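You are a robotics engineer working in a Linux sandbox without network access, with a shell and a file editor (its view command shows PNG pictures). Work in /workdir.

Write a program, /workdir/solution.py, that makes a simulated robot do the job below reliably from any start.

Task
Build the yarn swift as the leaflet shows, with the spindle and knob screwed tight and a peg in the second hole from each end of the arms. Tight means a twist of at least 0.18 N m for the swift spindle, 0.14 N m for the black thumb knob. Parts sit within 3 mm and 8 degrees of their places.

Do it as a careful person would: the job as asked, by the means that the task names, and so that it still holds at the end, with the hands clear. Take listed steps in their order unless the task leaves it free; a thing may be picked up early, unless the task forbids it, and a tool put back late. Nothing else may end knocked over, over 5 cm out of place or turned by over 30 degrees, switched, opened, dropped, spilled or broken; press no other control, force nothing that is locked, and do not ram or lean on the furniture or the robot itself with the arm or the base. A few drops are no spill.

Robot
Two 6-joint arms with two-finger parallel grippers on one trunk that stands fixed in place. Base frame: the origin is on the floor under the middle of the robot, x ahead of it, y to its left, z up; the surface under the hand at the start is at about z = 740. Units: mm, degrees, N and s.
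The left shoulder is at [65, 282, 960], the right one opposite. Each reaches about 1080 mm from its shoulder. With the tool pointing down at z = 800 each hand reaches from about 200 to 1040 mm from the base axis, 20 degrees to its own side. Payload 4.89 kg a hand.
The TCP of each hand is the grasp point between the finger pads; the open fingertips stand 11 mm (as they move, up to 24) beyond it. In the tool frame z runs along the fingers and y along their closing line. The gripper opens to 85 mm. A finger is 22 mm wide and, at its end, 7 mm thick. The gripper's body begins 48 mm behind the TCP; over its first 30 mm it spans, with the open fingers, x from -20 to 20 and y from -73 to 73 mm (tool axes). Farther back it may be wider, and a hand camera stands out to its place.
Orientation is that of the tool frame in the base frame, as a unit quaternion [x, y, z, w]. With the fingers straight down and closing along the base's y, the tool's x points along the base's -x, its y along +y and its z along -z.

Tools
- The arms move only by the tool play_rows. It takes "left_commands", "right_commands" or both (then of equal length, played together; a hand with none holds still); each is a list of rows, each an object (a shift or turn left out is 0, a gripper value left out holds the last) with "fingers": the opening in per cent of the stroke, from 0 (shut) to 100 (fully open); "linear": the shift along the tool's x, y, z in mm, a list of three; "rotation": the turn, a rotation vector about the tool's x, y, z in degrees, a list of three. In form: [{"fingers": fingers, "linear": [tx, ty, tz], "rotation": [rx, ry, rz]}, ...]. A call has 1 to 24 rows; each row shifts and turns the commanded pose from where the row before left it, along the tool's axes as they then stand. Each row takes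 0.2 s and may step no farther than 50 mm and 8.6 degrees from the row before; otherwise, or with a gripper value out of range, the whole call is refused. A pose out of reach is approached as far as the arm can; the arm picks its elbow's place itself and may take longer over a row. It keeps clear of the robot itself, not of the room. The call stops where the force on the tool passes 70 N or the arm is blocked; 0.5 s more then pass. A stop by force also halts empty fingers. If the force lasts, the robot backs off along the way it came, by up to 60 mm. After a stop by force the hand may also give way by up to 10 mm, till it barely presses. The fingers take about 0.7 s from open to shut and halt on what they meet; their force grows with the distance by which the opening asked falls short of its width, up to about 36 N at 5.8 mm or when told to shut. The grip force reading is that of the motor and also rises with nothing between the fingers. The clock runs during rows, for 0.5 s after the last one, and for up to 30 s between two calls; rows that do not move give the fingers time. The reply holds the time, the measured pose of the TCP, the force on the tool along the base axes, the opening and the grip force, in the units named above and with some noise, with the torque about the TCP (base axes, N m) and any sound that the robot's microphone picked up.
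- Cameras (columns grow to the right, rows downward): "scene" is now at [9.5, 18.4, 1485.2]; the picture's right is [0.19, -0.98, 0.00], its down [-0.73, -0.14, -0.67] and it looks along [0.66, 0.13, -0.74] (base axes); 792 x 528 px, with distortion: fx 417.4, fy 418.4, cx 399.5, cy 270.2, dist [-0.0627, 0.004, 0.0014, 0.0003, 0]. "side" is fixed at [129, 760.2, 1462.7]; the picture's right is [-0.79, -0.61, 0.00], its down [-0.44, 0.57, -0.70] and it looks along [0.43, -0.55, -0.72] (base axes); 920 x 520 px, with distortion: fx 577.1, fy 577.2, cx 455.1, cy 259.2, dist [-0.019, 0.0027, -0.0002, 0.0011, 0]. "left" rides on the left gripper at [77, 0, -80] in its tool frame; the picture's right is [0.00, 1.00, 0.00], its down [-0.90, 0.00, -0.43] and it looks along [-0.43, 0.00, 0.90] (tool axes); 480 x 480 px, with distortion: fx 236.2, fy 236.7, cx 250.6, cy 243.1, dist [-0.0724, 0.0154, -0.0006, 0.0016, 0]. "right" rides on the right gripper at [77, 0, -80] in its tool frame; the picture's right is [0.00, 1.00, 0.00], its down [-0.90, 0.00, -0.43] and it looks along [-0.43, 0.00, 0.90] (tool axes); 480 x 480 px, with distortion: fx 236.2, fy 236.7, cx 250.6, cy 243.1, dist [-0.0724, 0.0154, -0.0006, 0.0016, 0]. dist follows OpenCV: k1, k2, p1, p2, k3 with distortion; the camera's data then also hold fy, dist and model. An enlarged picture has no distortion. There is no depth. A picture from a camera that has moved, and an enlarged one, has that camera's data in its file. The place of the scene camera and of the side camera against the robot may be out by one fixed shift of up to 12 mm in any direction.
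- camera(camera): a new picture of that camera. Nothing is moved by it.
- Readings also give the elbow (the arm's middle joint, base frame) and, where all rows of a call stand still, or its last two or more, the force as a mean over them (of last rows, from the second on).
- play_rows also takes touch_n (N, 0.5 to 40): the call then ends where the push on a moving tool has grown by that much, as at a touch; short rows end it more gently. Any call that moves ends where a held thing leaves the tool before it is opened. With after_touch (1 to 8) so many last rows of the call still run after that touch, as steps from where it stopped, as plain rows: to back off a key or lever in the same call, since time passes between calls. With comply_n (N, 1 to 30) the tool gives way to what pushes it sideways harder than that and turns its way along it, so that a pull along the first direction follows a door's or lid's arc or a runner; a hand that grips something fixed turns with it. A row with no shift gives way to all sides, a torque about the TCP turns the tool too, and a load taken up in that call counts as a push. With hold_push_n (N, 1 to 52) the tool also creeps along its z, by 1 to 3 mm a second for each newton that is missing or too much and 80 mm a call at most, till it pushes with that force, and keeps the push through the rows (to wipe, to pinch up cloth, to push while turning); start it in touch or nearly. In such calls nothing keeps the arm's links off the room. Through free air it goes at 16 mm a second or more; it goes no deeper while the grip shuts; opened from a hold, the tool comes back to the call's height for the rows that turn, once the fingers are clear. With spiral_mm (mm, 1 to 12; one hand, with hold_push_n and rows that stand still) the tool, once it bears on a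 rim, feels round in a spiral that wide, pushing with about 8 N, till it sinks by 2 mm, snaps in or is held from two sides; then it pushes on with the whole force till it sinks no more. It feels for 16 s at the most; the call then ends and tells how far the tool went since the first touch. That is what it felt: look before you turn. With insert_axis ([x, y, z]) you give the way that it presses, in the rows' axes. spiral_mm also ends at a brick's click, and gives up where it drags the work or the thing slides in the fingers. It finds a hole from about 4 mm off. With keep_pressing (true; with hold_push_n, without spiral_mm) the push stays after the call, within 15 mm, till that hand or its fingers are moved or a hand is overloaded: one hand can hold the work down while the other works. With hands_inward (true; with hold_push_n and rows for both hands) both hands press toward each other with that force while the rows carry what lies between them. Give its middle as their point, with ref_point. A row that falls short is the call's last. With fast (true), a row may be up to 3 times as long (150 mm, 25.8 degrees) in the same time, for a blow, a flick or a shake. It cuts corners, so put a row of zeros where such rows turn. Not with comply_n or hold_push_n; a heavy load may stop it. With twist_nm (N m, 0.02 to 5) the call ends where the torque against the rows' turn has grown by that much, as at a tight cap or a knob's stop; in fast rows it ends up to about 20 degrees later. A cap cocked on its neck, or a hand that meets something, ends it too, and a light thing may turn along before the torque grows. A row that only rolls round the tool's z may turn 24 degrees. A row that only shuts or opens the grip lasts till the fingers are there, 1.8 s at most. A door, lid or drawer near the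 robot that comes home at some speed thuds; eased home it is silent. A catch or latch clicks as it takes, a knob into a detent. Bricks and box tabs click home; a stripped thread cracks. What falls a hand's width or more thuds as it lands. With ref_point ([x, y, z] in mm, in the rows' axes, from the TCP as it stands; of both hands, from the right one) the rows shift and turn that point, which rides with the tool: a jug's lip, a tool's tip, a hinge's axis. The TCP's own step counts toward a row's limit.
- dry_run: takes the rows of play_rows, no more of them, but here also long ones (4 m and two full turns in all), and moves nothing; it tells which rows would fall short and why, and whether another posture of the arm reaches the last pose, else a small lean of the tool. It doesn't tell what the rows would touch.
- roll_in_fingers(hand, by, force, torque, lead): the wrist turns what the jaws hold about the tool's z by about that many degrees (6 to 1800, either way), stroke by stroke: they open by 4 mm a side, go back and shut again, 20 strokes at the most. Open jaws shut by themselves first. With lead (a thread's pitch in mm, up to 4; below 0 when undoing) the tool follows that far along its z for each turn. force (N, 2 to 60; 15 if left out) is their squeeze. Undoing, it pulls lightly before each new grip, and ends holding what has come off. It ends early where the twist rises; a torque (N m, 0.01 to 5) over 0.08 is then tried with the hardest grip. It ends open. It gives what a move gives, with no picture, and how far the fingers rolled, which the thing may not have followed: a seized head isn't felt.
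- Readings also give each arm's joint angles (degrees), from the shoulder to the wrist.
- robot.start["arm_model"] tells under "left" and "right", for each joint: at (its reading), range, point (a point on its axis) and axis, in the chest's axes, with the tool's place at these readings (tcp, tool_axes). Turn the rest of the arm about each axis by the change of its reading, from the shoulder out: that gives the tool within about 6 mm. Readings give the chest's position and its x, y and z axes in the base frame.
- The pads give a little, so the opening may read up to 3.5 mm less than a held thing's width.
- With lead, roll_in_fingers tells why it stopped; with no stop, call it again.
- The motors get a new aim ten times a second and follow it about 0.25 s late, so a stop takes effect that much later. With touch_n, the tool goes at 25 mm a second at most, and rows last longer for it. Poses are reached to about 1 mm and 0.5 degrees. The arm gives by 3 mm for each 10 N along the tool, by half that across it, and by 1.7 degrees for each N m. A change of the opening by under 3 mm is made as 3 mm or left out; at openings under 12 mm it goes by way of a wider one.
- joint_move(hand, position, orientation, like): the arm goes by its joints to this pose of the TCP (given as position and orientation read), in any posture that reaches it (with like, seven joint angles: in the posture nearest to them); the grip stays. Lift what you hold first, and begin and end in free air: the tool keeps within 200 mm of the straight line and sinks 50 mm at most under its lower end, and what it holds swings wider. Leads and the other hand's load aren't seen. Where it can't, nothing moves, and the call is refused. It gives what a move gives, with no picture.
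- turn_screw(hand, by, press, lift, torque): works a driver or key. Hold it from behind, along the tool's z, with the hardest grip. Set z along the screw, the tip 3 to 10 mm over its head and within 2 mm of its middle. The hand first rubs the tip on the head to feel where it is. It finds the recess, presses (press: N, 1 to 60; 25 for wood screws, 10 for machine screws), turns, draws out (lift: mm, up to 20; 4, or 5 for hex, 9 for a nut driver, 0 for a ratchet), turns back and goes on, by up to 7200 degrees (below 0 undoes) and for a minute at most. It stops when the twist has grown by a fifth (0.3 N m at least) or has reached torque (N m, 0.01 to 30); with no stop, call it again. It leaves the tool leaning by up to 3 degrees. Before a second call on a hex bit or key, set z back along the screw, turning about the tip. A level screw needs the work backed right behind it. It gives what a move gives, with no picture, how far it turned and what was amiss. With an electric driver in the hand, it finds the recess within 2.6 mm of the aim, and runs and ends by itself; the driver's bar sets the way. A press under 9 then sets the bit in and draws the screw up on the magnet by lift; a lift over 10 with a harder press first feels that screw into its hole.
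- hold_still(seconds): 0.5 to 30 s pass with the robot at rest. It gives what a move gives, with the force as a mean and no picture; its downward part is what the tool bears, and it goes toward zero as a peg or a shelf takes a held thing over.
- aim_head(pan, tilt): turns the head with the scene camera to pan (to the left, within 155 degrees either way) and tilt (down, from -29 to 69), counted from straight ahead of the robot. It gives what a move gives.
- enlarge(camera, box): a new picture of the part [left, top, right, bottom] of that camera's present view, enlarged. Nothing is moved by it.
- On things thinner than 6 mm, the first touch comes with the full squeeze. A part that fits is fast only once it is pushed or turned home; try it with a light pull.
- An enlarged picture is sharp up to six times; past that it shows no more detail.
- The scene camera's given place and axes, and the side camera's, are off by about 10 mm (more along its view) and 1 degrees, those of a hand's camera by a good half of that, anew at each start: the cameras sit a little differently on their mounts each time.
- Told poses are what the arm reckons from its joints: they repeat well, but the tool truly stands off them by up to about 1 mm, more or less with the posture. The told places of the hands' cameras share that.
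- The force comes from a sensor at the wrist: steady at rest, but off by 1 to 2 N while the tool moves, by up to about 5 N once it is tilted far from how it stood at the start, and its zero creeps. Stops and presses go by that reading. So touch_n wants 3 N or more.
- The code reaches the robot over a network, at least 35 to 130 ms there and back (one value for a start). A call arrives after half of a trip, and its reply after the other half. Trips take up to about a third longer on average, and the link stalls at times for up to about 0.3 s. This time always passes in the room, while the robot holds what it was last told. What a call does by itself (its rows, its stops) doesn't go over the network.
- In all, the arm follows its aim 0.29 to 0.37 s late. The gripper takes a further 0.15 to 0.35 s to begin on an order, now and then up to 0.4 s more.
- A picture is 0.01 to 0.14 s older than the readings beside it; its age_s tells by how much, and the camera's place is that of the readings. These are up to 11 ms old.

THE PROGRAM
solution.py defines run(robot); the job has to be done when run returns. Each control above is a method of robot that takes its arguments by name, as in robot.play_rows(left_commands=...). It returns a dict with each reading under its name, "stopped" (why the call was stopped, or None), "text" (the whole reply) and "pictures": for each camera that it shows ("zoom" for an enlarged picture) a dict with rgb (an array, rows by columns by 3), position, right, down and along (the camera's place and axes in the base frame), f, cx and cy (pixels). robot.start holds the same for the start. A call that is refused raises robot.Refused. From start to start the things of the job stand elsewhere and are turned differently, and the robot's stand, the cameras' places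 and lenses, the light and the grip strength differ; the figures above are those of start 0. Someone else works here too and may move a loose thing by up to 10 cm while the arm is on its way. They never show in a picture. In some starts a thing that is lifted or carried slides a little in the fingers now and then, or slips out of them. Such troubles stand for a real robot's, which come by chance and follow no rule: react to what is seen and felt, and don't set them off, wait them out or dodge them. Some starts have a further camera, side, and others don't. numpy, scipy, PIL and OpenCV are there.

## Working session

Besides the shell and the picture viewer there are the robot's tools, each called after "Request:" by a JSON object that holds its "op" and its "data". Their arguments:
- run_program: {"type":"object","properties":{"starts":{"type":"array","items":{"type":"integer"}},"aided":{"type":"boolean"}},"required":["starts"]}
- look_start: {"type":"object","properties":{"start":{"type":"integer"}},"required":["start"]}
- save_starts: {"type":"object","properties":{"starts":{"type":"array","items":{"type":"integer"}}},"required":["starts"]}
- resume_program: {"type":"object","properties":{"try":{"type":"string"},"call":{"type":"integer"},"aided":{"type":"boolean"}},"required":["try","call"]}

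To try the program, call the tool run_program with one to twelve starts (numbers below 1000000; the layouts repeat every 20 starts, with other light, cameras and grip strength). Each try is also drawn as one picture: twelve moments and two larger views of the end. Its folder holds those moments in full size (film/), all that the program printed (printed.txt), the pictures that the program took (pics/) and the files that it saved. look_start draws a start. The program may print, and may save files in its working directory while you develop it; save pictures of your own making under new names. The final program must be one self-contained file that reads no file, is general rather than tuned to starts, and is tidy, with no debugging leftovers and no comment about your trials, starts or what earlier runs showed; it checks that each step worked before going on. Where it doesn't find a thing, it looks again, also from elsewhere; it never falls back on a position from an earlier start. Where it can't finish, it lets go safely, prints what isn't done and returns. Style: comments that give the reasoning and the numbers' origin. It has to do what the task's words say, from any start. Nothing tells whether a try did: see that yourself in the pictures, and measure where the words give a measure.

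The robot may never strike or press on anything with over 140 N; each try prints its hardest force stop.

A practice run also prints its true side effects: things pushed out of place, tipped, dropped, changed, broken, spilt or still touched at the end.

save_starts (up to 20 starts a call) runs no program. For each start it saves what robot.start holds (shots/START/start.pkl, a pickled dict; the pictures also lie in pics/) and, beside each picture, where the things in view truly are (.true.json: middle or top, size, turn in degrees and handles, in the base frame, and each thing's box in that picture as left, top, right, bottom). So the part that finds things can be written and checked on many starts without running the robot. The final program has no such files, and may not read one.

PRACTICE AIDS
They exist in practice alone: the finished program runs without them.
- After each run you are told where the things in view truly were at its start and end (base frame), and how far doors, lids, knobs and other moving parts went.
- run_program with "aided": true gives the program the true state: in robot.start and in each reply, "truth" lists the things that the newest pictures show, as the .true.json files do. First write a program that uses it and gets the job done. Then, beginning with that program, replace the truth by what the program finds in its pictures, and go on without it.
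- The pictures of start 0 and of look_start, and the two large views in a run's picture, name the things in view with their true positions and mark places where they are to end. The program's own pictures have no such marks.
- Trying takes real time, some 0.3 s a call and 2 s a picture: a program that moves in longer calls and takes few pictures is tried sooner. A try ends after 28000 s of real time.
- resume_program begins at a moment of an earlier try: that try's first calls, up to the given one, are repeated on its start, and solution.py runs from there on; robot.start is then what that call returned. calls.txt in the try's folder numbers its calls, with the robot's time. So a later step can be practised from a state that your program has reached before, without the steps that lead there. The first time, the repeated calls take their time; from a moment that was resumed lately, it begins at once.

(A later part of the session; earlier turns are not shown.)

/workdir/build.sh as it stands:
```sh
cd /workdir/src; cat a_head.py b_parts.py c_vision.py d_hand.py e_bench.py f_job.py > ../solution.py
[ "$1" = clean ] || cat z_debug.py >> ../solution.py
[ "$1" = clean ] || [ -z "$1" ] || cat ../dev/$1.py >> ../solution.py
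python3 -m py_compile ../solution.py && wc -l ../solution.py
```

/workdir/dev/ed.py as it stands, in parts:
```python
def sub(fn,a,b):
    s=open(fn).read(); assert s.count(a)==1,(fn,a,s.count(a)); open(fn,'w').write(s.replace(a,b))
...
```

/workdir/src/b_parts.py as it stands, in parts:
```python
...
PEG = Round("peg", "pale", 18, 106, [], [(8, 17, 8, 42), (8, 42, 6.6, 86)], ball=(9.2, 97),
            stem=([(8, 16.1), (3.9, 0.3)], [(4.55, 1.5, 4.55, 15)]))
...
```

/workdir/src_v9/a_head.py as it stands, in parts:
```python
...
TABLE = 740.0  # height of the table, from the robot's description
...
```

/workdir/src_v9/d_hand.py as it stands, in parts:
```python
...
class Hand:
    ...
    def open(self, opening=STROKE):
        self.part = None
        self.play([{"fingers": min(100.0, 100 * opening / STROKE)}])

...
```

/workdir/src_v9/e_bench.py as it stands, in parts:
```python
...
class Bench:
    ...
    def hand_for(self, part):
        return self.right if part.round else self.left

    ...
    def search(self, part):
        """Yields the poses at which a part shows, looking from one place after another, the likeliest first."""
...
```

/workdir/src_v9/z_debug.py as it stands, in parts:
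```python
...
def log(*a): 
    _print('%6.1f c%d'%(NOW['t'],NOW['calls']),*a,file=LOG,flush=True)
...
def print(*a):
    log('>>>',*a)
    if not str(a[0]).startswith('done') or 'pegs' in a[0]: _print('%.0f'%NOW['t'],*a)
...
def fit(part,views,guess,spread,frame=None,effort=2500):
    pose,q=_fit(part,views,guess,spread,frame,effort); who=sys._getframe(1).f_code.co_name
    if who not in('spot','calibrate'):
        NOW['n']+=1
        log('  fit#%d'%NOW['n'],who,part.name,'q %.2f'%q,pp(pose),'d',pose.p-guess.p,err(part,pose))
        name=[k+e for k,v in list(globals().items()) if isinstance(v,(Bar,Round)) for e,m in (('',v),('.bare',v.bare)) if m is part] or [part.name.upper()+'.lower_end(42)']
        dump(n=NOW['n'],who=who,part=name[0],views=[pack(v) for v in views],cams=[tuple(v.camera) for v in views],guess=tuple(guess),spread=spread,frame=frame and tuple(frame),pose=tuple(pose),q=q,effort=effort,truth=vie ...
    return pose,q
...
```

```bash
cd /workdir && sed -n 360,690p src/e_bench.py
```

```text
        camera, which adds to the hand's reach; stations are places along a bar.
        """
        width, levels = GRIPS[part]
        if part.round:
            pitches = (-lean, -lean - 10) if part.tall else (0, 10, -10, 20, -20)
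            ways = [(abs(pitch + lean) / 6 + abs(aside) / 2, aside, yaw, pitch) for yaw in range(-180, 180, 10)
                    for pitch in pitches for aside in ((0,) if part.tall else (0, 4, -4))]
            margins = (9,) if part.tall else (8, 5)
        else:
            double, frame = part.rolled(pose.roll)
            pose, width, levels = pose @ frame, double.width, np.add(levels, double.height - part.height)
            ways = [(abs(pitch) / 5 + rank, station, yaw, pitch) for rank, station in enumerate(stations)
                    for yaw in (0, 180) for pitch in (0, -8, -16)]
            margins = (6, 4, 2.5)
        for cost, aside, yaw, pitch in ways:
            for level in levels:
                # Pitched fingers dip one corner, so they are held that much higher.
                place = turn(Z * yaw) @ [aside, 0, level + 11 * np.sin(np.radians(abs(pitch)))]
                tips = pose @ Pose(place, downward(yaw, pitch))
                corners = tips.points([[x, y * (width / 2 + 12), 0] for x in (-11, 11) for y in (-1, 1)])
                if corners[:, 2].min() > TABLE + 0.7:
                    for margin in margins:
                        yield cost + (level - levels[0]) / 3 + (margins[0] - margin) / 3, tips, width, margin

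    def fallen_grasps(self, part, pose, slanted):
        """Ways to take a round part however it lies: slanted, or else from above."""
        floor = max(pose.points(part.body())[:, 2].min(), TABLE)
        # Along a spindle or peg, the first stretch leaves its lower end in view.
        stations = (60, 55, 72, 84) + (() if slanted else (97,)) if part.tall else (part.height / 2,)
        stations += (30,) * (part is PEG and not slanted)
        if abs(pose.tilt - 90) > 75:
            ways = [(0, yaw) for yaw in range(-120, 121, 15)]
        else:  # taken askew, a long part turns into line as the fingers shut
            ways = [(abs(skew) / 8, heading(pose.axis) + skew + back) for back in ((0,) if slanted else (0, 180))
                    for skew in ((0, 20, -20) if part.tall and not slanted else (0,))]
        for rank, station in enumerate(stations):
            for cost, yaw in ways:
                for pitch in (SLANT,) if slanted else (0, 15, -15, 30, -30, 45):
                    tips = backed(Pose(pose.points(Z * station), downward(yaw, pitch)), -1.5 if slanted else -11)
                    tips = tips.shifted(Z * max(floor + 1.2 + 11 * np.sin(np.radians(abs(pitch))) - tips.p[2], 0))
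                    for margin in (9,) if cost else (8, 4):
                        yield cost + rank + abs(pitch) / 15 + abs(8 - margin) / 3, tips, GRIPS[part][0], margin

    def patch(self, cells):
        """The points of those cells of the map; specks under 60 mm wide are shadows or parts, and left out."""
        core = room_in(cells, self.CELL) > 30
        return self.GROUND[cells & (room_in(~core, self.CELL) < 42)]

    def plan_grasp(self, hand, part, pose, grasps):
        """The plainest of those grasps that is in reach and leaves room round the hand; else None."""
        def near(points, least, most):
            distance = np.linalg.norm((points - pose.p)[:, :2], axis=1)
            return np.vstack([points[(distance >= least) & (distance < most)], [0, 0, 0]])

        body = pose.points(part.body())
        # A rod that passes through the part is no obstacle.
        points = near(self.obstacles(but=pose), 8 * (part.round and pose.tilt < 45), 350)
        on_table = part.round and body[:, 2].min() < TABLE + BOARD / 2
        edge = near(self.patch(self.relief == BOARD) + Z * BOARD, 0, 150 * on_table)
        enough, options = 8.0 if part.round else 3.0, []
        for cost, tips, width, margin in grasps:
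            tool, opening = backed(tips, reach(width)), width + 2 * margin
            # The hand starts with its fingertips 16 mm over the part.
            lift = (body[:, 2].max() + 16 - tips.p[2]) / -tool.axis[2]
            excess = max(np.linalg.norm(hand.overreach(backed(tool, back))) for back in (0, lift))
            if abs(yaw_of(tool)) <= 125 and excess < 12:
                room = min(clearance(tool, hand_boxes(opening), points), enough)
                off_board = min(clearance(tool, hand_boxes(opening)[:2], edge), 5)
                cost += sum(4 for other in self.tried if np.abs(other.p - tool.p).max() < 6
                            and np.abs(other.R - tool.R).max() < 0.2)
                options.append((1.5 * (room + off_board) - cost - abs(yaw_of(tool)) / 60 - excess / 3,
                                Grasp(hand, tool, width, opening, room, lift)))
        for _, grasp in sorted(options, key=lambda option: -option[0]):
            # The boxes are 2 mm larger than the hand.  The ways down and up have to be clear too.
            if grasp.room > -2 and all(
                    clearance(backed(grasp.tool, back).shifted(Z * up), hand_boxes(grasp.opening), points) > -2
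                    for up in range(0, 180, 15) for back in (0, grasp.lift)):
                return grasp
        return None

    def pick(self, part, pose, grasp):
        if grasp is None:
            raise Trouble(f"the {part.name} lies so that it cannot be taken")
        hand, standing = grasp.hand, pose.tilt < 45
        self.use(hand)
        self.tried.append(grasp.tool)
        hand.open(grasp.opening)
        self.travel(hand, backed(grasp.tool, grasp.lift))
        # It looks once more, in case the part has been moved meanwhile.
        view, shape = hand.view_of(part, pose), part if standing else part.bare
        seen, quality = fit(shape, [view], pose, (5, 5, 0, 0, 0, 0 if part.round and standing else 2),
                            upright(middle(part, pose).p), effort=1000)
        # Moved along its length, a bar still matches with its sides.
        slid = not part.round and fit(part, [view], seen, (105, 1.5, 0, 0, 0, 0))[1] > quality + 0.08
        if slid or quality < (FAINT if part is SPINDLE else GOOD):
            self.missed.append(middle(part, pose).p)
            raise Trouble(f"the {part.name} is no longer where it was seen")
        tool = seen @ pose.inverse() @ grasp.tool
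        hand.settle(backed(tool, grasp.lift))
        if hand.go(backed(tool, 7), 5.0, touch_n=6) or hand.go(tool, 1.5, touch_n=6):
            # A stop just short is at the board, on which the part then rests as well.
            if np.linalg.norm(hand.pose.p - tool.p) > (4 if standing else 7):
                hand.go(backed(tool, grasp.lift))
                raise Trouble(f"the fingers met something beside the {part.name}")
        hand.shut()
        if abs(hand.width - grasp.width) > 3:
            hand.open(grasp.opening)
            hand.go(backed(tool, grasp.lift))
            raise Trouble(f"the fingers missed the {part.name}")
        hand.take(part, seen)
        self.tried, self.missed = [], []
        self.homes.setdefault(part, seen)
        self.loose = [known for known in self.loose if known.pose is not pose]
        if part.tall and standing and abs(pose.p[2] - TABLE - SOCKETED) < 0.1:
            self.sockets.append(upright(at_height(pose.p, TABLE + BOARD)))
        else:
            self.lost.pop(part, None)
        # A spindle or peg can slide 60 mm and still be held; even then it has to be out of its socket.
        if standing and part.tall:
            hand.go(hand.pose.shifted(seen.axis * 85), 10.0)
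            hand.measure_slide()
        else:
            hand.go(hand.pose.shifted(Z * (40 if standing else 85)), 10.0)

    def let_go(self, hand):
        """Opens the fingers and draws them off the part."""
        part = hand.part
        top = hand.load.points(part.body())[:, 2].max()
        hand.open(max(part.width * part.round, hand.width) + 14)
        hand.go(hand.pose.shifted(Z * max(20, top + 42 - hand.pose.p[2])), 20.0)

    def set_down(self, hand, goal, yaw):
        """Sets the held part on the ground at `goal`, and lets go."""
        tool = hand.holding_pose(goal, yaw)
        self.travel(hand, tool.shifted(Z * 30))
        if not hand.go(tool.shifted(Z * 9), 5.0, touch_n=5):
            hand.go(tool.shifted(-Z * 4), 1.0, touch_n=4)
        self.let_go(hand)

    def clear_place(self, hand):
        """A flat, bare place in reach of that hand, with nothing tall where the slanted right hand goes."""
        wish = self.built[NOTCHED_FOOT].p + ([-30, -330, 0] if hand is self.right else [-150, -250, 0])
        view, _ = self.survey(self.right, at_height(wish, TABLE + 330), SMALL)
        tall = self.obstacles()
        tall = tall[tall[:, 2] > TABLE + 35][::8]
        options = []
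        for surface, ground in (("table", self.GROUND), ("board", self.GROUND + Z * BOARD)):
            room = room_in(look_up(view.mask(surface), view.project(ground)) > 0.5, self.CELL)
            for place, space in zip(ground[room > 25], room[room > 25]):
                way = tall - place
                blocked = ((np.abs(way[:, 0]) < 90) & (way[:, 1] > -260) & (way[:, 1] < 90)).any()
                blocked |= np.linalg.norm(place - hand.base) > 850
                options.append((min(space, 70) - 0.08 * np.linalg.norm(place - wish) - 100 * blocked, place))
        if not options:
            raise Trouble("there is no room to lay a part down")
        return max(options, key=lambda option: option[0])[1]

    def end_grasp(self, hand, bar, direction, station, spin=0.0):
        """A grasp of the feet or the arms, by that one of the four ends which points nearest to `direction`."""
        end = min((self.built[bar] @ upright((0, 0, 0), quarter) for quarter in (0, 90, 180, 270)),
                  key=lambda pose: abs(wrap(pose.yaw - direction)))
        tool = backed(Pose(end.points([station, 0, 5]), downward(end.yaw + spin)), reach(bar.width))
        return Grasp(hand, tool, bar.width, bar.width + 16, None, 45)

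    def take_hold(self, grasp, shut=True):
        """Sets the fingers round a part of the swift; tells whether they got there."""
        hand = grasp.hand
        hand.open(grasp.opening)
        self.cross(hand, backed(grasp.tool, grasp.lift))
        if hand.go(grasp.tool, 4.0, touch_n=5):
            return False
        if shut:
            hand.shut()
        return not shut or abs(hand.width - grasp.width) < 3

    def move_swift(self, grasp, parts, angle=0.0, shift=0 * Z):
        """Slowly turns or slides those parts of the swift.

        The jolt of shutting fingers would shake pegs out; so if there are any, one open finger pushes.
        """
        hand, centre = grasp.hand, self.built[NOTCHED_FOOT].p
        slack = unit(shift + angle * np.cross(Z, grasp.tool.p - centre)) * (grasp.opening - grasp.width) / 2
        moves = [(0, slack), (angle, shift), (0, -turn(Z * angle) @ slack)] if self.pegs else [(angle, shift)]
        self.park(self.other(hand))
        self.working = hand
        if self.take_hold(grasp, shut=not self.pegs):
            for move in moves:
                hand.play(hand.swing(centre, *move, step=1.5))
            for part in parts:
                self.built[part] = self.built[part].shifted(shift) @ upright((0, 0, 0), angle)
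            self.pegs = {hole: upright(centre + shift, angle) @ pose.shifted(-centre)
                         for hole, pose in self.pegs.items()}
        hand.open(grasp.opening)
        hand.go(hand.pose.shifted(Z * 50))

    def make_room(self, part, pose):
        """Slides the swift away from a part that has rolled against it; tells whether that was possible."""
        body = pose.points(part.body())
        body = body[body[:, 2] < TABLE + 12]
        if not self.built or not len(body):
            return False
        swift = np.vstack([known.points(other.body()) for other, known in self.built.items()])
        feet, fallen = swift[swift[:, 2] < TABLE + 1], cKDTree(body[:, :2])
        others = cKDTree(np.vstack([known.points(other.body()) for _, other, known in self.loose if known is not pose]
                                   + [self.patch(self.relief != 0)]))

        def gap(shift):
            return min(fallen.query((feet + shift)[:, :2])[0].min(), 85)

        shifts = []
        for way in turn(Z * np.arange(0, 360, 10)[:, None]) @ X:
            for length in range(20, 130, 10):
                if others.query(swift + way * length)[0].min() < 10 or gap(way * length) < gap(0) + 0.35 * length:
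                    break
                shifts.append(way * length)
        if not shifts:
            return False
        bar = [bar for bar in BARS if bar in self.built][-1]
        # Farther than 820 from its base, the right hand would have to lean to the last hole.
        far = self.built[bar].p - self.right.base
        shift = max(shifts, key=lambda shift: gap(shift) - 0.05 * np.linalg.norm(shift)
                    - 0.4 * max(np.linalg.norm((far + shift)[:2]) - 820, 0))
        if self.pegs:  # a finger that pushes the knob, square on, turns neither feet nor arms
            tips = Pose(self.built[KNOB].points(Z * 4), downward(wrap(heading(shift) - 90, 180)))
            grasps = [Grasp(self.right, backed(tips, reach(KNOB.width)), KNOB.width, KNOB.width + 16, 8, 45)]
        else:
            grasps = [self.plan_grasp(hand, bar, self.built[bar], self.standing_grasps(
                bar, self.built[bar], stations=(55, -75, -100))) for hand in (self.left, self.right)]
        grasps = [grasp for grasp in grasps if grasp and grasp.room > 2]
        if grasps:
            self.move_swift(grasps[0], list(self.built), shift=shift)
        return bool(grasps)

    def turn_over(self):
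        """Rolls the bar in the left hand right way up, by passing it to the right hand and back.

        The hands meet at right angles round the bar, so each pass makes a quarter
        turn.  If the first is enough, they meet side by side for the second.
        """
        part = self.left.part
        for giver, taker in ((self.left, self.right), (self.right, self.left)):
            grip = middle(part, giver.held).inverse()
            roll = (Pose(0 * Z, downward()) @ giver.held).roll
            step, end = int(np.clip(roll, -90, 90)), np.sign(grip.p[0])
            bar = upright((480, 0, TABLE + 220), 90 * end * giver.outward)
            self.cross(giver, Pose(bar.p, bar.R @ turn(X * (roll - step / 2))) @ grip)
            # The taker leans toward its own end of the bar, which keeps the wrists apart.
            double = part.rolled(roll - step)[0]
            tips = Pose(np.array([-end * BESIDE_NOTCH, 0, -2]), downward(90 - 90 * end, -20))
            tool = backed(Pose(bar.p, bar.R @ turn(X * step / 2)) @ tips, reach(double.width))
            taker.open(double.width + 30)
            self.cross(taker, backed(tool, 60).shifted(Y * taker.outward * 160))
            taker.go(backed(tool, 60), 25.0)
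            if not taker.go(tool, 5.0, touch_n=6):
                taker.shut()
            if abs(taker.width - double.width) > 4:
                taker.open(double.width + 30)
                taker.go(backed(tool, 70))
                raise Trouble(f"the {part.name} could not be handed over")
            taker.take(part, giver.load)
            giver.open(giver.width + 20)
            giver.go(backed(giver.pose, 60), 15.0)
            giver.go(giver.pose.shifted(Y * giver.outward * 200))
            self.working, taker.origin = taker, (self.homes[part], wrap(self.homes[part].yaw, 180))
        self.park(self.right)

    def lay_out(self, hand):
        """Sets a part that has been rescued down again, as near to upright as this grip allows."""
        part, place = hand.part, self.beds.get(hand.part)
        if not part.round:
            home = self.homes[part]
            if hand.load.roll and abs(hand.held.inverse().p[0]) < BESIDE_NOTCH + 15:
                self.turn_over()
            roll = (Pose(0 * Z, downward()) @ hand.held).roll
            self.set_down(hand, home @ part.rolled(roll)[1].inverse(), wrap(home.yaw, 180))
        else:
            pitch = heading([-hand.held.axis[2], hand.held.axis[0]])  # of the hand, if the part stood
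            if SLANT - 95 < pitch < SLANT and not part.tall:
                self.set_down(hand, upright(place), 0.0 if abs(pitch) < 25 else -90 * np.sign(pitch))
            else:
                self.set_down(hand, on_side(part, place + Z * part.width / 2, -90), 90 * np.sign(pitch))
        self.lost[part] = hand.pose.p

    def fetch(self, part, lean):
        """Takes up a part so that it can be held upright.

        A round one that has fallen over is laid in a clear place with its top to
        the right, taken there at a slant and given a quarter turn.  One that is
        on its head takes two such turns.  What has rolled out of the right hand's
        reach is brought to the clear place by the left one.  A bar that lies badly
        goes back to its board first.
        """
        own = self.hand_for(part)
        for _ in range(8):
            pose = self.find(part)
            bedded = part in self.beds and np.linalg.norm(middle(part, pose).p - self.beds[part]) < 70
            ready = bedded and pose.axis[1] < -0.85
            final, rescues = None, []
            if pose.tilt < 40:
                final = self.plan_grasp(own, part, pose, self.standing_grasps(part, pose, lean))
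            elif ready and part.tall:
                final = self.plan_grasp(own, part, pose, self.fallen_grasps(part, pose, True))
            if final and (final.room > 2 or part not in self.lost) and not self.is_covered(part, pose):
                return self.pick(part, pose, final)
            if not part.round:
                rescues = [self.plan_grasp(own, part, pose,
                                           self.standing_grasps(part, pose, stations=(BESIDE_NOTCH, 70, 100)))]
            elif pose.tilt > 40 or not part.tall:
                # Up to 820 mm from its base, the right hand has reach to spare in any posture.
                hands = sorted((self.right, self.left), key=lambda hand: max(np.hypot(*(pose.p - hand.base)[:2]), 820))
                rescues = [self.plan_grasp(hand, part, pose, self.fallen_grasps(part, pose, ready or pose.tilt > 135))
                           for hand in hands]
            grasp = max(filter(None, [final] + rescues), key=lambda grasp: min(grasp.room, 2), default=None)
            if (not grasp or grasp.room < 2 or self.is_covered(part, pose)) and self.make_room(part, pose):
                continue
            if grasp is final:
                return self.pick(part, pose, final)
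            if part.round and not bedded:
                self.beds[part] = self.clear_place(grasp.hand)
                self.note_loose(part, pose)
            self.pick(part, pose, grasp)
            self.lay_out(grasp.hand)
        raise Trouble(f"the {part.name} cannot be stood up")

    def is_covered(self, part, pose):
        """Whether a part would strike the swift's arms from below if it were lifted."""
        body, arms = pose.points(part.body()), self.arm_points()
        below = body[body[:, 2] < arms[0, 2] - 5]
        return len(below) > 0 and cKDTree(arms[:, :2]).query(below[:, :2])[0].min() < 6
```

```bash
cd /workdir && sed -n 215,310p src/f_job.py; grep -n "def measure_tall" -A45 src/c_vision.py
```

```text
    def insert(self, part, below, goal, yaw=0.0):
        """Lowers the held part into the swift under a touch guard."""
        hand, way = self.hand_for(part), WAYS[part]
        # Should it meet the rim, it tries round about, in steps of its play; first
        # along the tool's x, in which the camera judges the part least well.
        for radius, angle in ([(0, 0), (1, 0), (1, 180)]
                              + [(r, angle) for r in (1.7, 3.4) for angle in (60, 240, 120, 300, 0, 180)]):
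            shift, spin = turn(Z * (yaw + angle)) @ X * radius * way.play, 0.4 * radius * np.cos(np.radians(angle))
            hand.land(self.approach(hand, below, goal, yaw, shift, spin).shifted(Z * 6), (0.25, 0.25))
            # Slowly through the mouth and onto the seat; a disc goes faster in between.
            for z, step in ((way.engaged - 1, 1.2), (way.end + 4, 4.0 if part.round else 1.2), (way.end, 1.0)):
                z = max(z, way.end)
                if hand.load.p[2] > z + 0.8 and hand.lower(z, step, touch_n=way.touch):
                    break
            if hand.load.p[2] < way.engaged:
                return
            print(f"the {part.name} stopped {hand.load.p[2] - way.end:.0f} mm short; trying again")
            hand.lower(way.mouth + 14, 3.0)
        raise Trouble(f"the {part.name} does not go in")

    def insert_peg(self, arm, end, yaw):
        """Eases the held peg into its hole, to 1 mm over its seat.

        The loose arms tip under 0.6 N at the hole, far below any touch guard, and
        if they snap back, or a peg drops in askew, all pegs are shaken out.  So
        the left camera watches the next hole in the arm for any sag.  The peg is
        aimed a little outward: a tipping arm moves its hole that way, and frees itself.
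        """
        hand, way = self.right, WAYS[PEG]
        station = end * (161 if self.built[arm].R[1, 0] * end > 0 else 95)  # the neighbour on the camera's side

        def neighbour(known):
            view = self.left.view(known.p, 110)
            return fit(PEG_HOLE, [view], known, (6, 0, 8, 0, 0, 0), upright(known.p, view.camera.yaw), effort=1500)[0]

        self.post(*self.built[arm].points([[end * SECOND_HOLE, 0, arm.height], [station, 0, arm.height]]))
        radial = self.built[arm].R @ X * end
        for outward in (0.25, 0.25, 0.6, -0.1, 0.25, 1.0, -0.5, 0.25):
            mouth = self.approach(hand, arm, lambda: self.hole(arm, end), yaw, radial * outward)
            level = neighbour(self.built[arm].moved([station, 0, arm.height]).shifted(self.side_error))
            # The tenon has 0.45 mm of room; only across the arm does the hole give way.
            hand.land(upright(mouth.p, heading(radial)), (0.12, 0.3))
            # If at all, it catches where the chamfers end, 2 mm down.
            for z in (way.mouth - 3, way.mouth - 4.5, way.mouth - 7, way.end):
                touched = hand.lower(z, 3.1, touch_n=way.touch)
                # The arms tip over the ring's edge, 20 mm from their middle.
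                sag = (level.p - neighbour(level).p)[2] * (SECOND_HOLE - 20) / (abs(station) - 20)
                if touched or abs(sag) > 0.7:
                    hand.lower(hand.load.p[2] + max(sag, 1.0), 0.7)
                    break
            if hand.load.p[2] < way.engaged:
                return
            print("the peg catches in its hole; trying again")
            hand.lower(way.mouth + 2, 1.0)
            hand.lower(way.mouth + 14, 4.0)
        raise Trouble("the peg does not go in")

    def attempt(self, part, place, is_there, lean=0.0):
        """Fetches a part, places it and looks for it in its place, anew after any trouble."""
        hand, carried = self.hand_for(part), True
        for _ in range(8):
            # A part that has stopped short is taken from there; if that fails, it is looked for afresh.
            stuck, self.stuck, carried = carried and self.stuck, None, False
            try:
                if stuck:
                    unladen, grasps = hand.feel(), self.standing_grasps(part, stuck, lean)
                    self.pick(part, stuck, self.plan_grasp(hand, part, stuck, grasps))
                    if (unladen - hand.feel())[2] > 3:  # no one part weighs over 2 N
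                        raise Trouble(f"the swift comes up with the {part.name}")
                else:
                    self.fetch(part, lean)
                carried = True
                place()
            except Trouble as trouble:
                print(f"{trouble}; starting this step again")
                if isinstance(trouble, Slipped):
                    self.lost[part] = self.working.pose.p
                self.recover(self.working)
                self.use(hand)
            if carried or stuck:
                left_at = hand.pose.p
                if is_there():
                    return
                print(f"the {part.name} is not in its place")
                self.lost.setdefault(part, left_at)
        raise GiveUp(f"the {part.name} could not be fitted")

    def recover(self, hand):
        """Puts back what the hand still holds, and raises the hand."""
        part = hand.part
        try:
            if part:
                hand.go(hand.pose.shifted(Z * 15), 5.0)
                self.set_down(hand, *hand.origin)
                self.note_loose(part, hand.origin[0])
        except Trouble as trouble:
296:def measure_tall(part, views, guess, fallen):
297-    if guess.tilt > 45:
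298-        ways = [on_side(part, middle(part, guess).p, heading(guess.axis) + back) for back in (0, 180, 0, 180)]
299-        return best_of(fit(part.bare, views, way, (16, 12, 16, 10, 24, 0), middle(part, way), 8000) for way in ways)
300-    straight = fit(part, views, guess, (10, 10, 9, 0, 0, 0))
301-    # A knock can leave it jammed askew in its socket.
302-    askew = fit(part, views, straight[0], (5, 5, 8, 20, 20, 0), effort=8000)
303-    return askew if askew[1] > straight[1] + 0.12 and askew[0].p[2] > TABLE + 3 else straight
304-
305-
306-def measure_disc(part, views, guess, fallen):
307-    centre, lean = middle(part, guess).p, (12, 12, 8, 30, 30, 0)
308-    # What was sighted may be its shadow, so the ground round about is searched too.
309-    ground = upright(at_height(centre, TABLE + 3))
310-    starts = [upright(centre - Z * part.height / 2), fit(part, views, ground, (24, 24, 6, 0, 0, 0), effort=6000)[0]]
311-    fits = [fit(part, views, start, lean, effort=5000) for start in starts]
312-    if not fallen:
313-        return best_of(fits)
314-    if guess.tilt < 45:  # on top of something
315-        fits += [fit(part, views, guess, (16, 18, 22, 35, 35, 0), middle(part, guess), 15000) for _ in range(2)]
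316-    if part is KNOB:  # on its head
317-        fits += [fit(part, views, about_middle(part, start, X * 180), spread, effort=6000)
318-                 for start, spread in ((best_of(fits)[0], lean), (ground, (24, 24, 6, 0, 0, 0)))]
319-    ways = [on_side(part, ground.p + Z * part.width / 2, angle) for angle in range(0, 360, 30)]
320-    lying = [fit(part.bare, views, way, (5, 26, 26, 18, 0, 0), middle(part, way), 8000) for way in ways]
321-    lying += [fit(part.bare, views, way, (5, 3, 3, 10, 20, 0), middle(part, way), 4000)
322-              for way, _ in sorted(lying, key=lambda pair: -pair[1])[:3]]
323-    pose, quality = best_of(fits + lying)
324-    # Only the knob has a right way up.
325-    return about_middle(part, pose, X * 180) if pose.tilt > 90 and part is not KNOB else pose, quality
326-
327-
328-def solve_mount(views, marks, height, doubt):
329-    """The camera's mounting error from sightings of one point.
330-
331-    marks are that point's pixels in the views; its height is known to within
332-    `doubt`.  The priors are the errors that the robot's description gives:
333-    about 6 mm and 0.6 degrees.  Returns the mount, the point and each view's
334-    leftover error in mm.
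335-    """
336-    def misses(values):
337-        result = []
338-        for view, mark in zip(views, marks):
339-            view.correct(values[:6])
340-            scale = np.linalg.norm(values[6:] - view.camera.p) / view.focal[0]
341-            result.append((np.array(view.project(values[6:])) - mark) * scale)
```

```bash
cd /workdir && cat src/z_debug.py; ls runs | tail -30; grep -h "fit.*peg" runs/057_start182/log.txt | head -60
```

```text
# ---- practice-only instrumentation
import pickle, time, traceback, sys, os
np.set_printoptions(precision=1,suppress=True,linewidth=200)
LOG=open('log.txt','w'); NOW={'t':0,'calls':0,'n':0,'k':0}; FITS=open('fits00.pkl','wb')
def log(*a): 
    _print('%6.1f c%d'%(NOW['t'],NOW['calls']),*a,file=LOG,flush=True)
_print=print
def print(*a):
    log('>>>',*a)
    if not str(a[0]).startswith('done') or 'pegs' in a[0]: _print('%.0f'%NOW['t'],*a)
def pp(p): return '%s tilt %.1f yaw %.1f'%(p.p,p.tilt,p.yaw if p.tilt<45 else heading(p.axis))
_View=View.__init__
def _v(self,picture,mount):
    _View(self,picture,mount); self.raw={k:v for k,v in picture.items() if k!='rgb'}; self.call=NOW['calls']; self.truth=NOW.get('truth',[])
View.__init__=_v
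_correct=View.correct
def _c(self,mount): _correct(self,mount); self.mount=np.array(mount)
View.correct=_c
TRUE={'notched foot':'notched','cross foot':'cross','pale arm':'pale','dark arm':'dark','spacer':'spacer','nylon ring':'ring','brass washer':'washer','thumb knob':'knob','spindle':'spindle','peg':'peg'}
def err(part,pose):
    A=NOW.get('truth',[]); get=lambda k:[t for t in A if k in t['name'].split()]
    if part in (ROD_TIP,FOOT_HOLE,PEG_HOLE):
        P=[np.array(t['centre']) for t in get('spindle' if part is ROD_TIP else 'notched')] if part is not PEG_HOLE else [t['centre']+turn(Z*t['yaw'])@X*s*128 for t in get('pale')+get('dark') for s in (1,-1)]
        return '| ERR %s'%min(((pose.p-p)[:2] for p in P),key=np.linalg.norm) if P else ''
    h={'peg':106,'spindle':108}.get(part.name,part.height)
    c=pose.points(Z*h/2); T=get(TRUE.get(part.name,'#'))
    if not T: return ''
    t=min(T,key=lambda t:np.linalg.norm(c-t['centre']))
    return '| ERR %s tilt %s'%(c-t['centre'],t['tilt'])+('' if part.round else ' dyaw %.1f'%wrap(pose.yaw-t['yaw'],180))
def dump(**d):
    global FITS
    if FITS.tell()>25e6: NOW['k']+=1; FITS=open('fits%02d.pkl'%NOW['k'],'wb')
    pickle.dump(d,FITS); FITS.flush()
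def pack(v): return (v.raw,v.mount,v.call,cv2.imencode('.jpg',v.rgb.astype(np.uint8),[1,97,cv2.IMWRITE_JPEG_SAMPLING_FACTOR,cv2.IMWRITE_JPEG_SAMPLING_FACTOR_444])[1])
_fit=fit
def fit(part,views,guess,spread,frame=None,effort=2500):
    pose,q=_fit(part,views,guess,spread,frame,effort); who=sys._getframe(1).f_code.co_name
    if who not in('spot','calibrate'):
        NOW['n']+=1
        log('  fit#%d'%NOW['n'],who,part.name,'q %.2f'%q,pp(pose),'d',pose.p-guess.p,err(part,pose))
        name=[k+e for k,v in list(globals().items()) if isinstance(v,(Bar,Round)) for e,m in (('',v),('.bare',v.bare)) if m is part] or [part.name.upper()+'.lower_end(42)']
        dump(n=NOW['n'],who=who,part=name[0],views=[pack(v) for v in views],cams=[tuple(v.camera) for v in views],guess=tuple(guess),spread=spread,frame=frame and tuple(frame),pose=tuple(pose),q=q,effort=effort,truth=views[-1].truth)
    return pose,q
_spot=spot
def spot(part,view,level,spread,lying=False,count=4):
    r=_spot(part,view,level,spread,lying,count); log('    spot',part.name,'lying' if lying else '%.0f'%level,['%.2f@%.0f,%.0f'%(m,*middle(part,p).p[:2]) for m,p in r[:5] if m>0.15]); return r
def wrap_method(cls,name,after):
    f=getattr(cls,name)
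    def g(self,*a,**k):
        r=f(self,*a,**k); after(self,r,*a,**k); return r
    setattr(cls,name,g)
def _play(h,r,rows,**o):
    if 'twist_nm' in o or r: log('      ',h.side[0],o,'STOP' if r else '','p',h.pose.p,'yaw %.1f'%yaw_of(h.pose),'F',h.force,'Tz %.2f w %.1f'%(h.torque[2],h.width))
wrap_method(Hand,'play',_play)
def _survey(b,r,h,p,parts): NOW['n']+=1; log('  survey#%d'%NOW['n'],h.side,h.pose.p); dump(n=NOW['n'],who='survey',views=[pack(r[0])],truth=r[0].truth)
wrap_method(Bench,'survey',_survey)
_land=Hand.land
def _l(h,g,s):
    NOW['aim']=g.p; c=NOW['calls']; NOW['mute']=1; _land(h,g,s); NOW['mute']=0; log('       land off',np.array2string(h.load.p-g.p,precision=2),'calls',NOW['calls']-c)
Hand.land=_l
wrap_method(Builder,'twist',lambda b,r,*a:log('  twist %.2f'%r))
wrap_method(Hand,'lower',lambda h,r,z,step,**o:NOW.get('mute') or log('       lower %.1f off'%z,h.load.p-at_height(NOW['aim'],z),'STOP' if r else '',h.force))
wrap_method(Hand,'feel',lambda h,r:log('       feel',r))
wrap_method(Hand,'shut',lambda h,r:log('  shut w',h.width,h.pose.p))
wrap_method(Builder,'follow_feet',lambda b,r:log('  yaws',[(k,t['yaw']) for k in ('notched','pale','spindle','knob') for t in NOW.get('truth',[]) if k in t['name'].split()]))
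wrap_method(Bench,'calibrate',lambda b,r,h,f,d:log('  mount',h.side,np.round(h.mount,2).tolist(),pp(r)))
wrap_method(Bench,'plan_grasp',lambda b,r,h,part,pose,g:log('  no grasp',h.side,part.name,pp(pose)) if r is None else log('  grasp',h.side,part.name,pp(pose),'tool yaw %.0f pitch %.0f'%(yaw_of(r.tool),np.degrees(np.arcsin(r.tool.R[2,0]))),'open',r.opening,'room %.1f'%r.room))
wrap_method(Bench,'move_swift',lambda b,r,g,parts,angle=0,shift=0:log('  MOVED',angle,shift))
wrap_method(Hand,'measure_grip',lambda h,r:log('  held',h.held.p,'axis',h.held.R[:2,2]*57.3))
wrap_method(Builder,'watch',lambda b,r,*a:log('  held',b.right.held.p,'axis',b.right.held.R[:2,2]*57.3))
wrap_method(Builder,'choose_site',lambda b,r:log('  site',r))
wrap_method(Bench,'clear_place',lambda b,r,h:log('  clear place',r))
class Counted:
    def __init__(s,r): s.r=r; s.start=r.start; s.Refused=r.Refused
    def __getattr__(s,n):
        def f(**k):
            try: r=getattr(s.r,n)(**k)
            except s.Refused as e: log('  REFUSED',n,e); raise
            NOW['calls']+=1; NOW['t']=r.get('t',NOW['t'])
            if r.get('truth'): NOW['truth']=r['truth']
            if r.get('stopped') and 'as was asked' not in r['stopped'] and 'torque grew' not in r['stopped']: log('  STOPPED',r['stopped'][:200])
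            extra=[l for l in r['text'].split('\n') if n=='play_rows' and not l.startswith(('left','right','t:','chest','head','stopped'))]
            if extra: log('  TEXT',[e[:200] for e in extra])
            return r
        return f
START=int(os.getcwd().split('start')[-1]) if 'start' in os.getcwd() else -1
_run=run
def run(robot):
    t0=time.time(); c0=time.process_time()
    try: _run(Counted(robot))
    except Exception: log(traceback.format_exc()); raise
    finally: log('real',time.time()-t0,'cpu',time.process_time()-c0)
054_start150
054_start152
054_start154
054_start157
054_start159
055_start160
055_start161
055_start162
055_start163
055_start164
055_start165
055_start166
055_start167
055_start168
055_start169
055_start170
055_start171
056_start4
057_start172
057_start173
057_start174
057_start175
057_start176
057_start177
057_start178
057_start179
057_start180
057_start181
057_start182
057_start183
1017.6 c621   fit#99 measure_tall peg q 0.91 [746.2 -53.4 748.8] tilt 0.0 yaw 0.0 d [-0.6  0.1  1.8] | ERR [0.2 0.6 1.8] tilt 0
1017.6 c621   fit#100 measure_tall peg q 0.91 [746.2 -53.5 748.8] tilt 0.0 yaw 0.0 d [ 0.  -0.1  0. ] | ERR [0.2 0.6 1.8] tilt 0
1021.7 c624   fit#101 pick peg q 0.89 [748.3 -53.8 747. ] tilt 0.0 yaw 0.0 d [ 2.1 -0.4  0. ] | ERR [2.3 0.2 0. ] tilt 0
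1033.0 c630   fit#102 <genexpr> peg q 0.82 [746.5 -53.7 831.4] tilt 0.2 yaw -0.0 d [-1.   0.   1.5] | ERR [ 0.7  0.4 -0.6] tilt 0
1033.0 c630   fit#103 <genexpr> peg q 0.75 [749.  -53.6 828.3] tilt 1.0 yaw -0.0 d [ 1.5  0.2 31.4] | ERR [ 2.2  0.3 -3.7] tilt 0
1042.3 c634   fit#104 <genexpr> peg q 0.74 [691.5 255.6 898.6] tilt 0.6 yaw 47.1 d [-0.8 -1.3  1.2] | ERR [ 0.7  0.1 -0.4] tilt 0
1042.3 c634   fit#105 <genexpr> peg q 0.55 [695.3 259.8 891.5] tilt 2.2 yaw 47.1 d [ 3.   2.9 27.1] | ERR [ 2.6  2.6 -7.6] tilt 0
1044.2 c636   fit#106 aim peg hole q 0.62 [692.9 257.3 829. ] tilt 0.0 yaw 0.0 d [0.3 0.8 0. ] | ERR [-0.2  0.6]
1044.2 c637   fit#107 watch peg hole q 0.56 [692.5 257.5 828.5] tilt 0.0 yaw 0.0 d [-0.3  0.2 -0.5] | ERR [-0.6  0.8]
1044.2 c637   fit#108 watch peg q 0.66 [691.2 255.3 854.2] tilt 0.4 yaw 46.7 d [-1.3 -1.4 -0. ] | ERR [0.5 0.6 0.2] tilt 0
1044.2 c637   fit#109 watch peg q 0.76 [691.1 255.5 854.2] tilt 0.5 yaw 46.6 d [-0.1  0.2  0. ] | ERR [0.2 0.9 0.2] tilt 0
1044.2 c637   fit#110 watch peg q 0.66 [691.2 255.6 854.4] tilt 0.6 yaw 46.6 d [0.1 0.1 0.2] | ERR [0.4 1.1 0.4] tilt 0
1044.2 c637   fit#111 watch peg q 0.76 [691.  255.4 854.3] tilt 0.6 yaw 46.6 d [-0.2 -0.2 -0.1] | ERR [0.2 0.9 0.3] tilt 0
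1046.4 c639   fit#112 neighbour peg hole q 0.59 [717.  278.8 827.9] tilt 0.0 yaw 42.2 d [ 0.3 -0.  -0.6] | ERR [23.9 22.2]
1053.7 c645   fit#113 neighbour peg hole q 0.58 [717.1 278.8 828. ] tilt 0.0 yaw 42.2 d [ 0.1 -0.   0.1] | ERR [24.  22.2]
1054.8 c647   fit#114 neighbour peg hole q 0.57 [717.1 278.8 828. ] tilt 0.0 yaw 42.2 d [ 0.1 -0.   0.1] | ERR [24.  22.2]
1056.1 c649   fit#115 neighbour peg hole q 0.57 [717.1 278.8 827.9] tilt 0.0 yaw 42.2 d [ 0.1 -0.   0. ] | ERR [24.  22.2]
1057.7 c651   fit#116 neighbour peg hole q 0.57 [717.1 278.8 828. ] tilt 0.0 yaw 42.2 d [ 0.1 -0.   0.1] | ERR [24.  22.2]
1061.3 c654   fit#117 peg_is_in peg q 0.67 [692.6 256.7 812.5] tilt 0.3 yaw 0.1 d [ 0.4 -0.  -0. ] | ERR [-0.1 -0.3 -0.5] tilt 0
1061.3 c655   fit#118 peg_is_in peg q 0.67 [692.6 256.7 812.5] tilt 0.3 yaw 0.1 d [ 0.4 -0.   0. ] | ERR [-0.1 -0.3 -0.5] tilt 0
1071.1 c662   fit#120 measure_tall peg q 0.90 [ 755.3 -128.   749. ] tilt 0.0 yaw 0.0 d [-0.5  0.5  2. ] | ERR [-0.7 -0.   2. ] tilt 0
1071.1 c662   fit#121 measure_tall peg q 0.90 [ 755.3 -127.9  749.1] tilt 0.1 yaw -0.0 d [0.  0.1 0. ] | ERR [-0.7 -0.   2.1] tilt 0
1075.2 c665   fit#122 pick peg q 0.89 [ 756.8 -128.3  747. ] tilt 0.0 yaw 0.0 d [ 1.6 -0.2  0. ] | ERR [ 0.8 -0.3  0. ] tilt 0
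1086.7 c671   fit#123 <genexpr> peg q 0.72 [ 754.9 -127.8  832.7] tilt 1.1 yaw 0.0 d [-1.8  0.6  2.7] | ERR [ 0.8 -0.3  0.7] tilt 1
1086.7 c671   fit#124 <genexpr> peg q 0.60 [ 759.1 -127.7  824.1] tilt 1.9 yaw -0.0 d [ 2.4  0.7 27.1] | ERR [ 2.4 -0.2 -8. ] tilt 1
1094.6 c675   fit#125 <genexpr> peg q 0.73 [510.  266.2 900.1] tilt 1.1 yaw 0.0 d [-2.1  0.4  3.5] | ERR [-0.2 -0.3  1.1] tilt 1
1094.6 c675   fit#126 <genexpr> peg q 0.54 [514.7 266.4 890.6] tilt 1.5 yaw -0.0 d [ 2.6  0.6 27. ] | ERR [ 2.3  0.1 -8.4] tilt 1
1096.5 c677   fit#127 aim peg hole q 0.44 [512.7 266.1 829. ] tilt 0.0 yaw 0.0 d [1.  0.7 0. ] | ERR [ 0.4 -0. ]
1096.5 c678   fit#128 watch peg hole q 0.57 [511.7 266.2 828.7] tilt 0.0 yaw 0.0 d [-1.   0.1 -0.3] | ERR [-0.6  0.1]
1096.5 c678   fit#129 watch peg q 0.70 [511.2 264.3 854. ] tilt 0.0 yaw 0.0 d [-0.8  0.  -0.4] | ERR [0.2 0.3 0. ] tilt 1
1096.5 c678   fit#130 watch peg q 0.60 [511.3 265.1 854. ] tilt 0.3 yaw 0.0 d [0.  0.8 0. ] | ERR [0.3 0.9 0. ] tilt 1
1096.5 c678   fit#131 watch peg q 0.70 [511.3 265.1 854.4] tilt 0.3 yaw 0.0 d [-0.   0.   0.4] | ERR [0.2 0.9 0.4] tilt 1
1096.5 c678   fit#132 watch peg q 0.60 [511.  265.1 854.4] tilt 0.3 yaw 0.0 d [-0.2  0.   0. ] | ERR [0.  0.9 0.4] tilt 1
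1098.8 c680   fit#133 neighbour peg hole q 0.61 [489.3 290.  828.3] tilt 0.0 yaw -47.8 d [ 0.7 -0.  -0.4] | ERR [-23.   23.9]
1104.5 c685   fit#134 neighbour peg hole q 0.64 [489.3 290.  828.3] tilt 0.0 yaw -47.8 d [-0.  0.  0.] | ERR [-23.   23.9]
1105.7 c687   fit#135 neighbour peg hole q 0.65 [489.4 290.  828.3] tilt 0.0 yaw -47.8 d [ 0.1 -0.   0. ] | ERR [-22.9  23.9]
1106.8 c689   fit#136 neighbour peg hole q 0.65 [489.3 290.  828.3] tilt 0.0 yaw -47.8 d [ 0.  -0.   0.1] | ERR [-23.   23.9]
1108.3 c691   fit#137 neighbour peg hole q 0.63 [489.3 290.  828.3] tilt 0.0 yaw -47.8 d [ 0. -0.  0.] | ERR [-23.   23.9]
1112.0 c694   fit#138 peg_is_in peg q 0.77 [511.3 265.5 812.8] tilt 0.3 yaw 0.1 d [ 0.6 -0.   0. ] | ERR [-0.4 -0.5 -0.2] tilt 0
1112.0 c695   fit#139 peg_is_in peg q 0.77 [511.3 265.5 812.7] tilt 0.3 yaw 0.1 d [ 0.6 -0.  -0. ] | ERR [-0.4 -0.5 -0.3] tilt 0
1122.1 c702   fit#141 measure_tall peg q 0.90 [ 764.5 -202.5  748.9] tilt 0.0 yaw 0.0 d [-0.9  0.7  1.9] | ERR [-0.5 -0.5  1.9] tilt 0
1122.1 c702   fit#142 measure_tall peg q 0.90 [ 764.5 -202.4  748.9] tilt 0.1 yaw -0.0 d [0.  0.1 0. ] | ERR [-0.5 -0.5  1.9] tilt 0
1125.7 c705   fit#143 pick peg q 0.90 [ 766.  -202.4  747. ] tilt 0.0 yaw 0.0 d [1.5 0.1 0. ] | ERR [ 1.  -0.4  0. ] tilt 0
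1137.1 c711   fit#144 <genexpr> peg q 0.69 [ 764.7 -202.9  830.6] tilt 0.7 yaw -0.0 d [-1.  -0.7  1.4] | ERR [-0.1 -0.3 -1.4] tilt 1
1137.1 c711   fit#145 <genexpr> peg q 0.60 [ 768.3 -203.   823.2] tilt 1.6 yaw 0.0 d [ 2.6 -0.8 27. ] | ERR [ 1.8 -0.6 -8.8] tilt 1
1144.0 c715   fit#146 <genexpr> peg q 0.67 [681.8  75.3 898.5] tilt 0.7 yaw -0.0 d [-1.3 -0.7  2.3] | ERR [ 0.3 -0.2  0.4] tilt 1
1144.0 c715   fit#147 <genexpr> peg q 0.56 [685.8  75.2 890.2] tilt 1.7 yaw 0.0 d [ 2.7 -0.9 27. ] | ERR [ 2.2 -0.6 -7.8] tilt 1
1146.0 c717   fit#148 aim peg hole q 0.59 [684.3  76.1 829. ] tilt 0.0 yaw 0.0 d [0.7 0.5 0. ] | ERR [0.6 0.3]
1146.0 c718   fit#149 watch peg hole q 0.55 [683.9  76.3 828.6] tilt 0.0 yaw 0.0 d [-0.4  0.1 -0.4] | ERR [0.3 0.4]
1146.0 c718   fit#150 watch peg q 0.75 [683.2  75.8 855.2] tilt 0.1 yaw 0.0 d [-1.  -0.   0.7] | ERR [ 0.2 -0.3  0.2] tilt 1
1146.0 c718   fit#151 watch peg q 0.63 [682.7  75.  855.2] tilt 0.4 yaw 0.0 d [-0.5 -0.8 -0. ] | ERR [-0.3 -0.5  0.2] tilt 1
1146.0 c718   fit#152 watch peg q 0.75 [683.2  75.  854.8] tilt 0.4 yaw 0.0 d [ 0.5  0.  -0.3] | ERR [ 0.2 -0.5 -0.2] tilt 1
1146.0 c718   fit#153 watch peg q 0.62 [682.7  75.  854.8] tilt 0.4 yaw 0.0 d [-0.5  0.   0. ] | ERR [-0.3 -0.5 -0.2] tilt 1
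1148.2 c720   fit#154 neighbour peg hole q 0.59 [661.6 100.3 828.3] tilt 0.0 yaw -47.8 d [ 0.5 -0.  -0.3] | ERR [-22.1  24.4]
1158.5 c728   fit#155 neighbour peg hole q 0.60 [661.7 100.3 828. ] tilt 0.0 yaw -47.8 d [ 0.1 -0.  -0.3] | ERR [-21.9  24.4]
1159.6 c730   fit#156 neighbour peg hole q 0.60 [661.9 100.3 828.5] tilt 0.0 yaw -47.8 d [ 0.3 -0.   0.3] | ERR [-22.8  25.4]
1160.7 c732   fit#157 neighbour peg hole q 0.60 [662.5 100.3 827.7] tilt 0.0 yaw -47.8 d [ 0.9 -0.  -0.6] | ERR [-21.8  23.9]
1168.2 c737   fit#158 aim peg hole q 0.57 [684.7  76.2 829. ] tilt 0.0 yaw 0.0 d [1.1 0.6 0. ] | ERR [ 0.  -0.6]
1168.2 c738   fit#159 watch peg hole q 0.57 [684.3  76.4 828.5] tilt 0.0 yaw 0.0 d [-0.4  0.2 -0.5] | ERR [-0.4 -0.5]
1168.2 c738   fit#160 watch peg q 0.77 [683.7  76.1 852.2] tilt 0.4 yaw 0.0 d [ 0.3  0.  -1.5] | ERR [ 0.1 -0.9  0.2] tilt 0
```

```bash
cd /workdir && cat > dev/askew.py <<'EOF'
import re,glob
for f in sorted(glob.glob('/workdir/runs/0[45]*/log.txt')):
    L=[l for l in open(f) if 'measure_tall' in l]
    for a,b in zip(L[0::2],L[1::2]):
        qa=float(re.search(r' q (\S+)',a).group(1)); qb=float(re.search(r' q (\S+)',b).group(1))
        if qb>qa+0.12 and qb>0.3: print(f.split('/')[-2], qa, b.strip().split('measure_tall')[1][:150])
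EOF
python3 dev/askew.py | tail -50
```

```text
054_start152 0.16  peg q 0.45 [ 620.4 -366.3  741.2] tilt 15.6 yaw -0.9 d [24.7 15.1  2.1] | ERR [ 1.9 -7.2 38.3] tilt 89
054_start152 0.17  peg q 0.43 [ 620.9 -371.3  739.6] tilt 15.0 yaw -0.7 d [24.8 10.6  0.7] | ERR [  2.1 -10.3  36.8] tilt 89
054_start152 0.15  peg q 0.47 [ 620.7 -376.1  738.3] tilt 13.6 yaw -0.3 d [25.1  5.9 -2.4] | ERR [  2.5 -12.2  35.8] tilt 89
054_start152 0.15  peg q 0.46 [ 620.5 -378.6  738.7] tilt 13.5 yaw -0.1 d [24.7  3.5 -1. ] | ERR [  2.1 -13.5  36.3] tilt 89
054_start152 0.16  peg q 0.38 [ 619.4 -352.4  746.7] tilt 20.7 yaw -1.9 d [23.9 28.4  6.1] | ERR [ 1.  -0.4 42.3] tilt 89
054_start152 0.15  peg q 0.46 [ 621.  -375.5  738.5] tilt 13.9 yaw -0.3 d [25.2  7.6 -1.5] | ERR [  2.5 -12.   36. ] tilt 89
054_start152 0.16  peg q 0.48 [ 620.6 -367.7  741. ] tilt 15.3 yaw -0.8 d [24.6 14.2  2.4] | ERR [ 2.  -7.9 38.2] tilt 89
054_start152 0.16  peg q 0.45 [ 620.8 -374.7  737.9] tilt 13.5 yaw -0.4 d [24.6  7.1 -1.6] | ERR [  2.7 -11.6  35.4] tilt 89
057_start182 0.18  peg q 0.37 [537.3  14.3 749.5] tilt 11.2 yaw 0.3 d [15.  -6.9  3.1] | ERR [-3.6 -8.8 53.4] tilt 89
```

```bash
cd /workdir/dev && cat ed.py && python3 - <<'EOF'
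from ed import *
sub(V, """    # A knock can leave it jammed askew in its socket.
    askew = fit(part, views, straight[0], (5, 5, 8, 20, 20, 0), effort=8000)
    return askew if askew[1] > straight[1] + 0.12 and askew[0].p[2] > TABLE + 3 else straight
""", """    # A knock can leave it jammed askew in its socket; but a lying peg passes for that with up to 0.5.
    askew = fit(part, views, straight[0], (5, 5, 8, 20, 20, 0), effort=8000)
    least = max(straight[1] + 0.12, 0.55 if part is PEG else 0)
    return askew if askew[1] > least and askew[0].p[2] > TABLE + 3 else straight
""")
sub(J, """        hand, carried = self.hand_for(part), True
        for _ in range(8):""", """        hand, carried = self.hand_for(part), True
        for _ in range(12):""")
EOF
cd /workdir && sh build.sh && awk 'length>120' src/[a-f]*.py | head
```

```text
def sub(fn,a,b):
    s=open(fn).read(); assert s.count(a)==1,(fn,a,s.count(a)); open(fn,'w').write(s.replace(a,b))
def between(fn,a,b,new):
    s=open(fn).read(); i=s.index(a); j=s.index(b,i); open(fn,'w').write(s[:i]+new+s[j:])
A,P,V,H,B,J,D=['/workdir/src/'+f+'.py' for f in ('a_head','b_parts','c_vision','d_hand','e_bench','f_job','z_debug')]
2308 ../solution.py
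```

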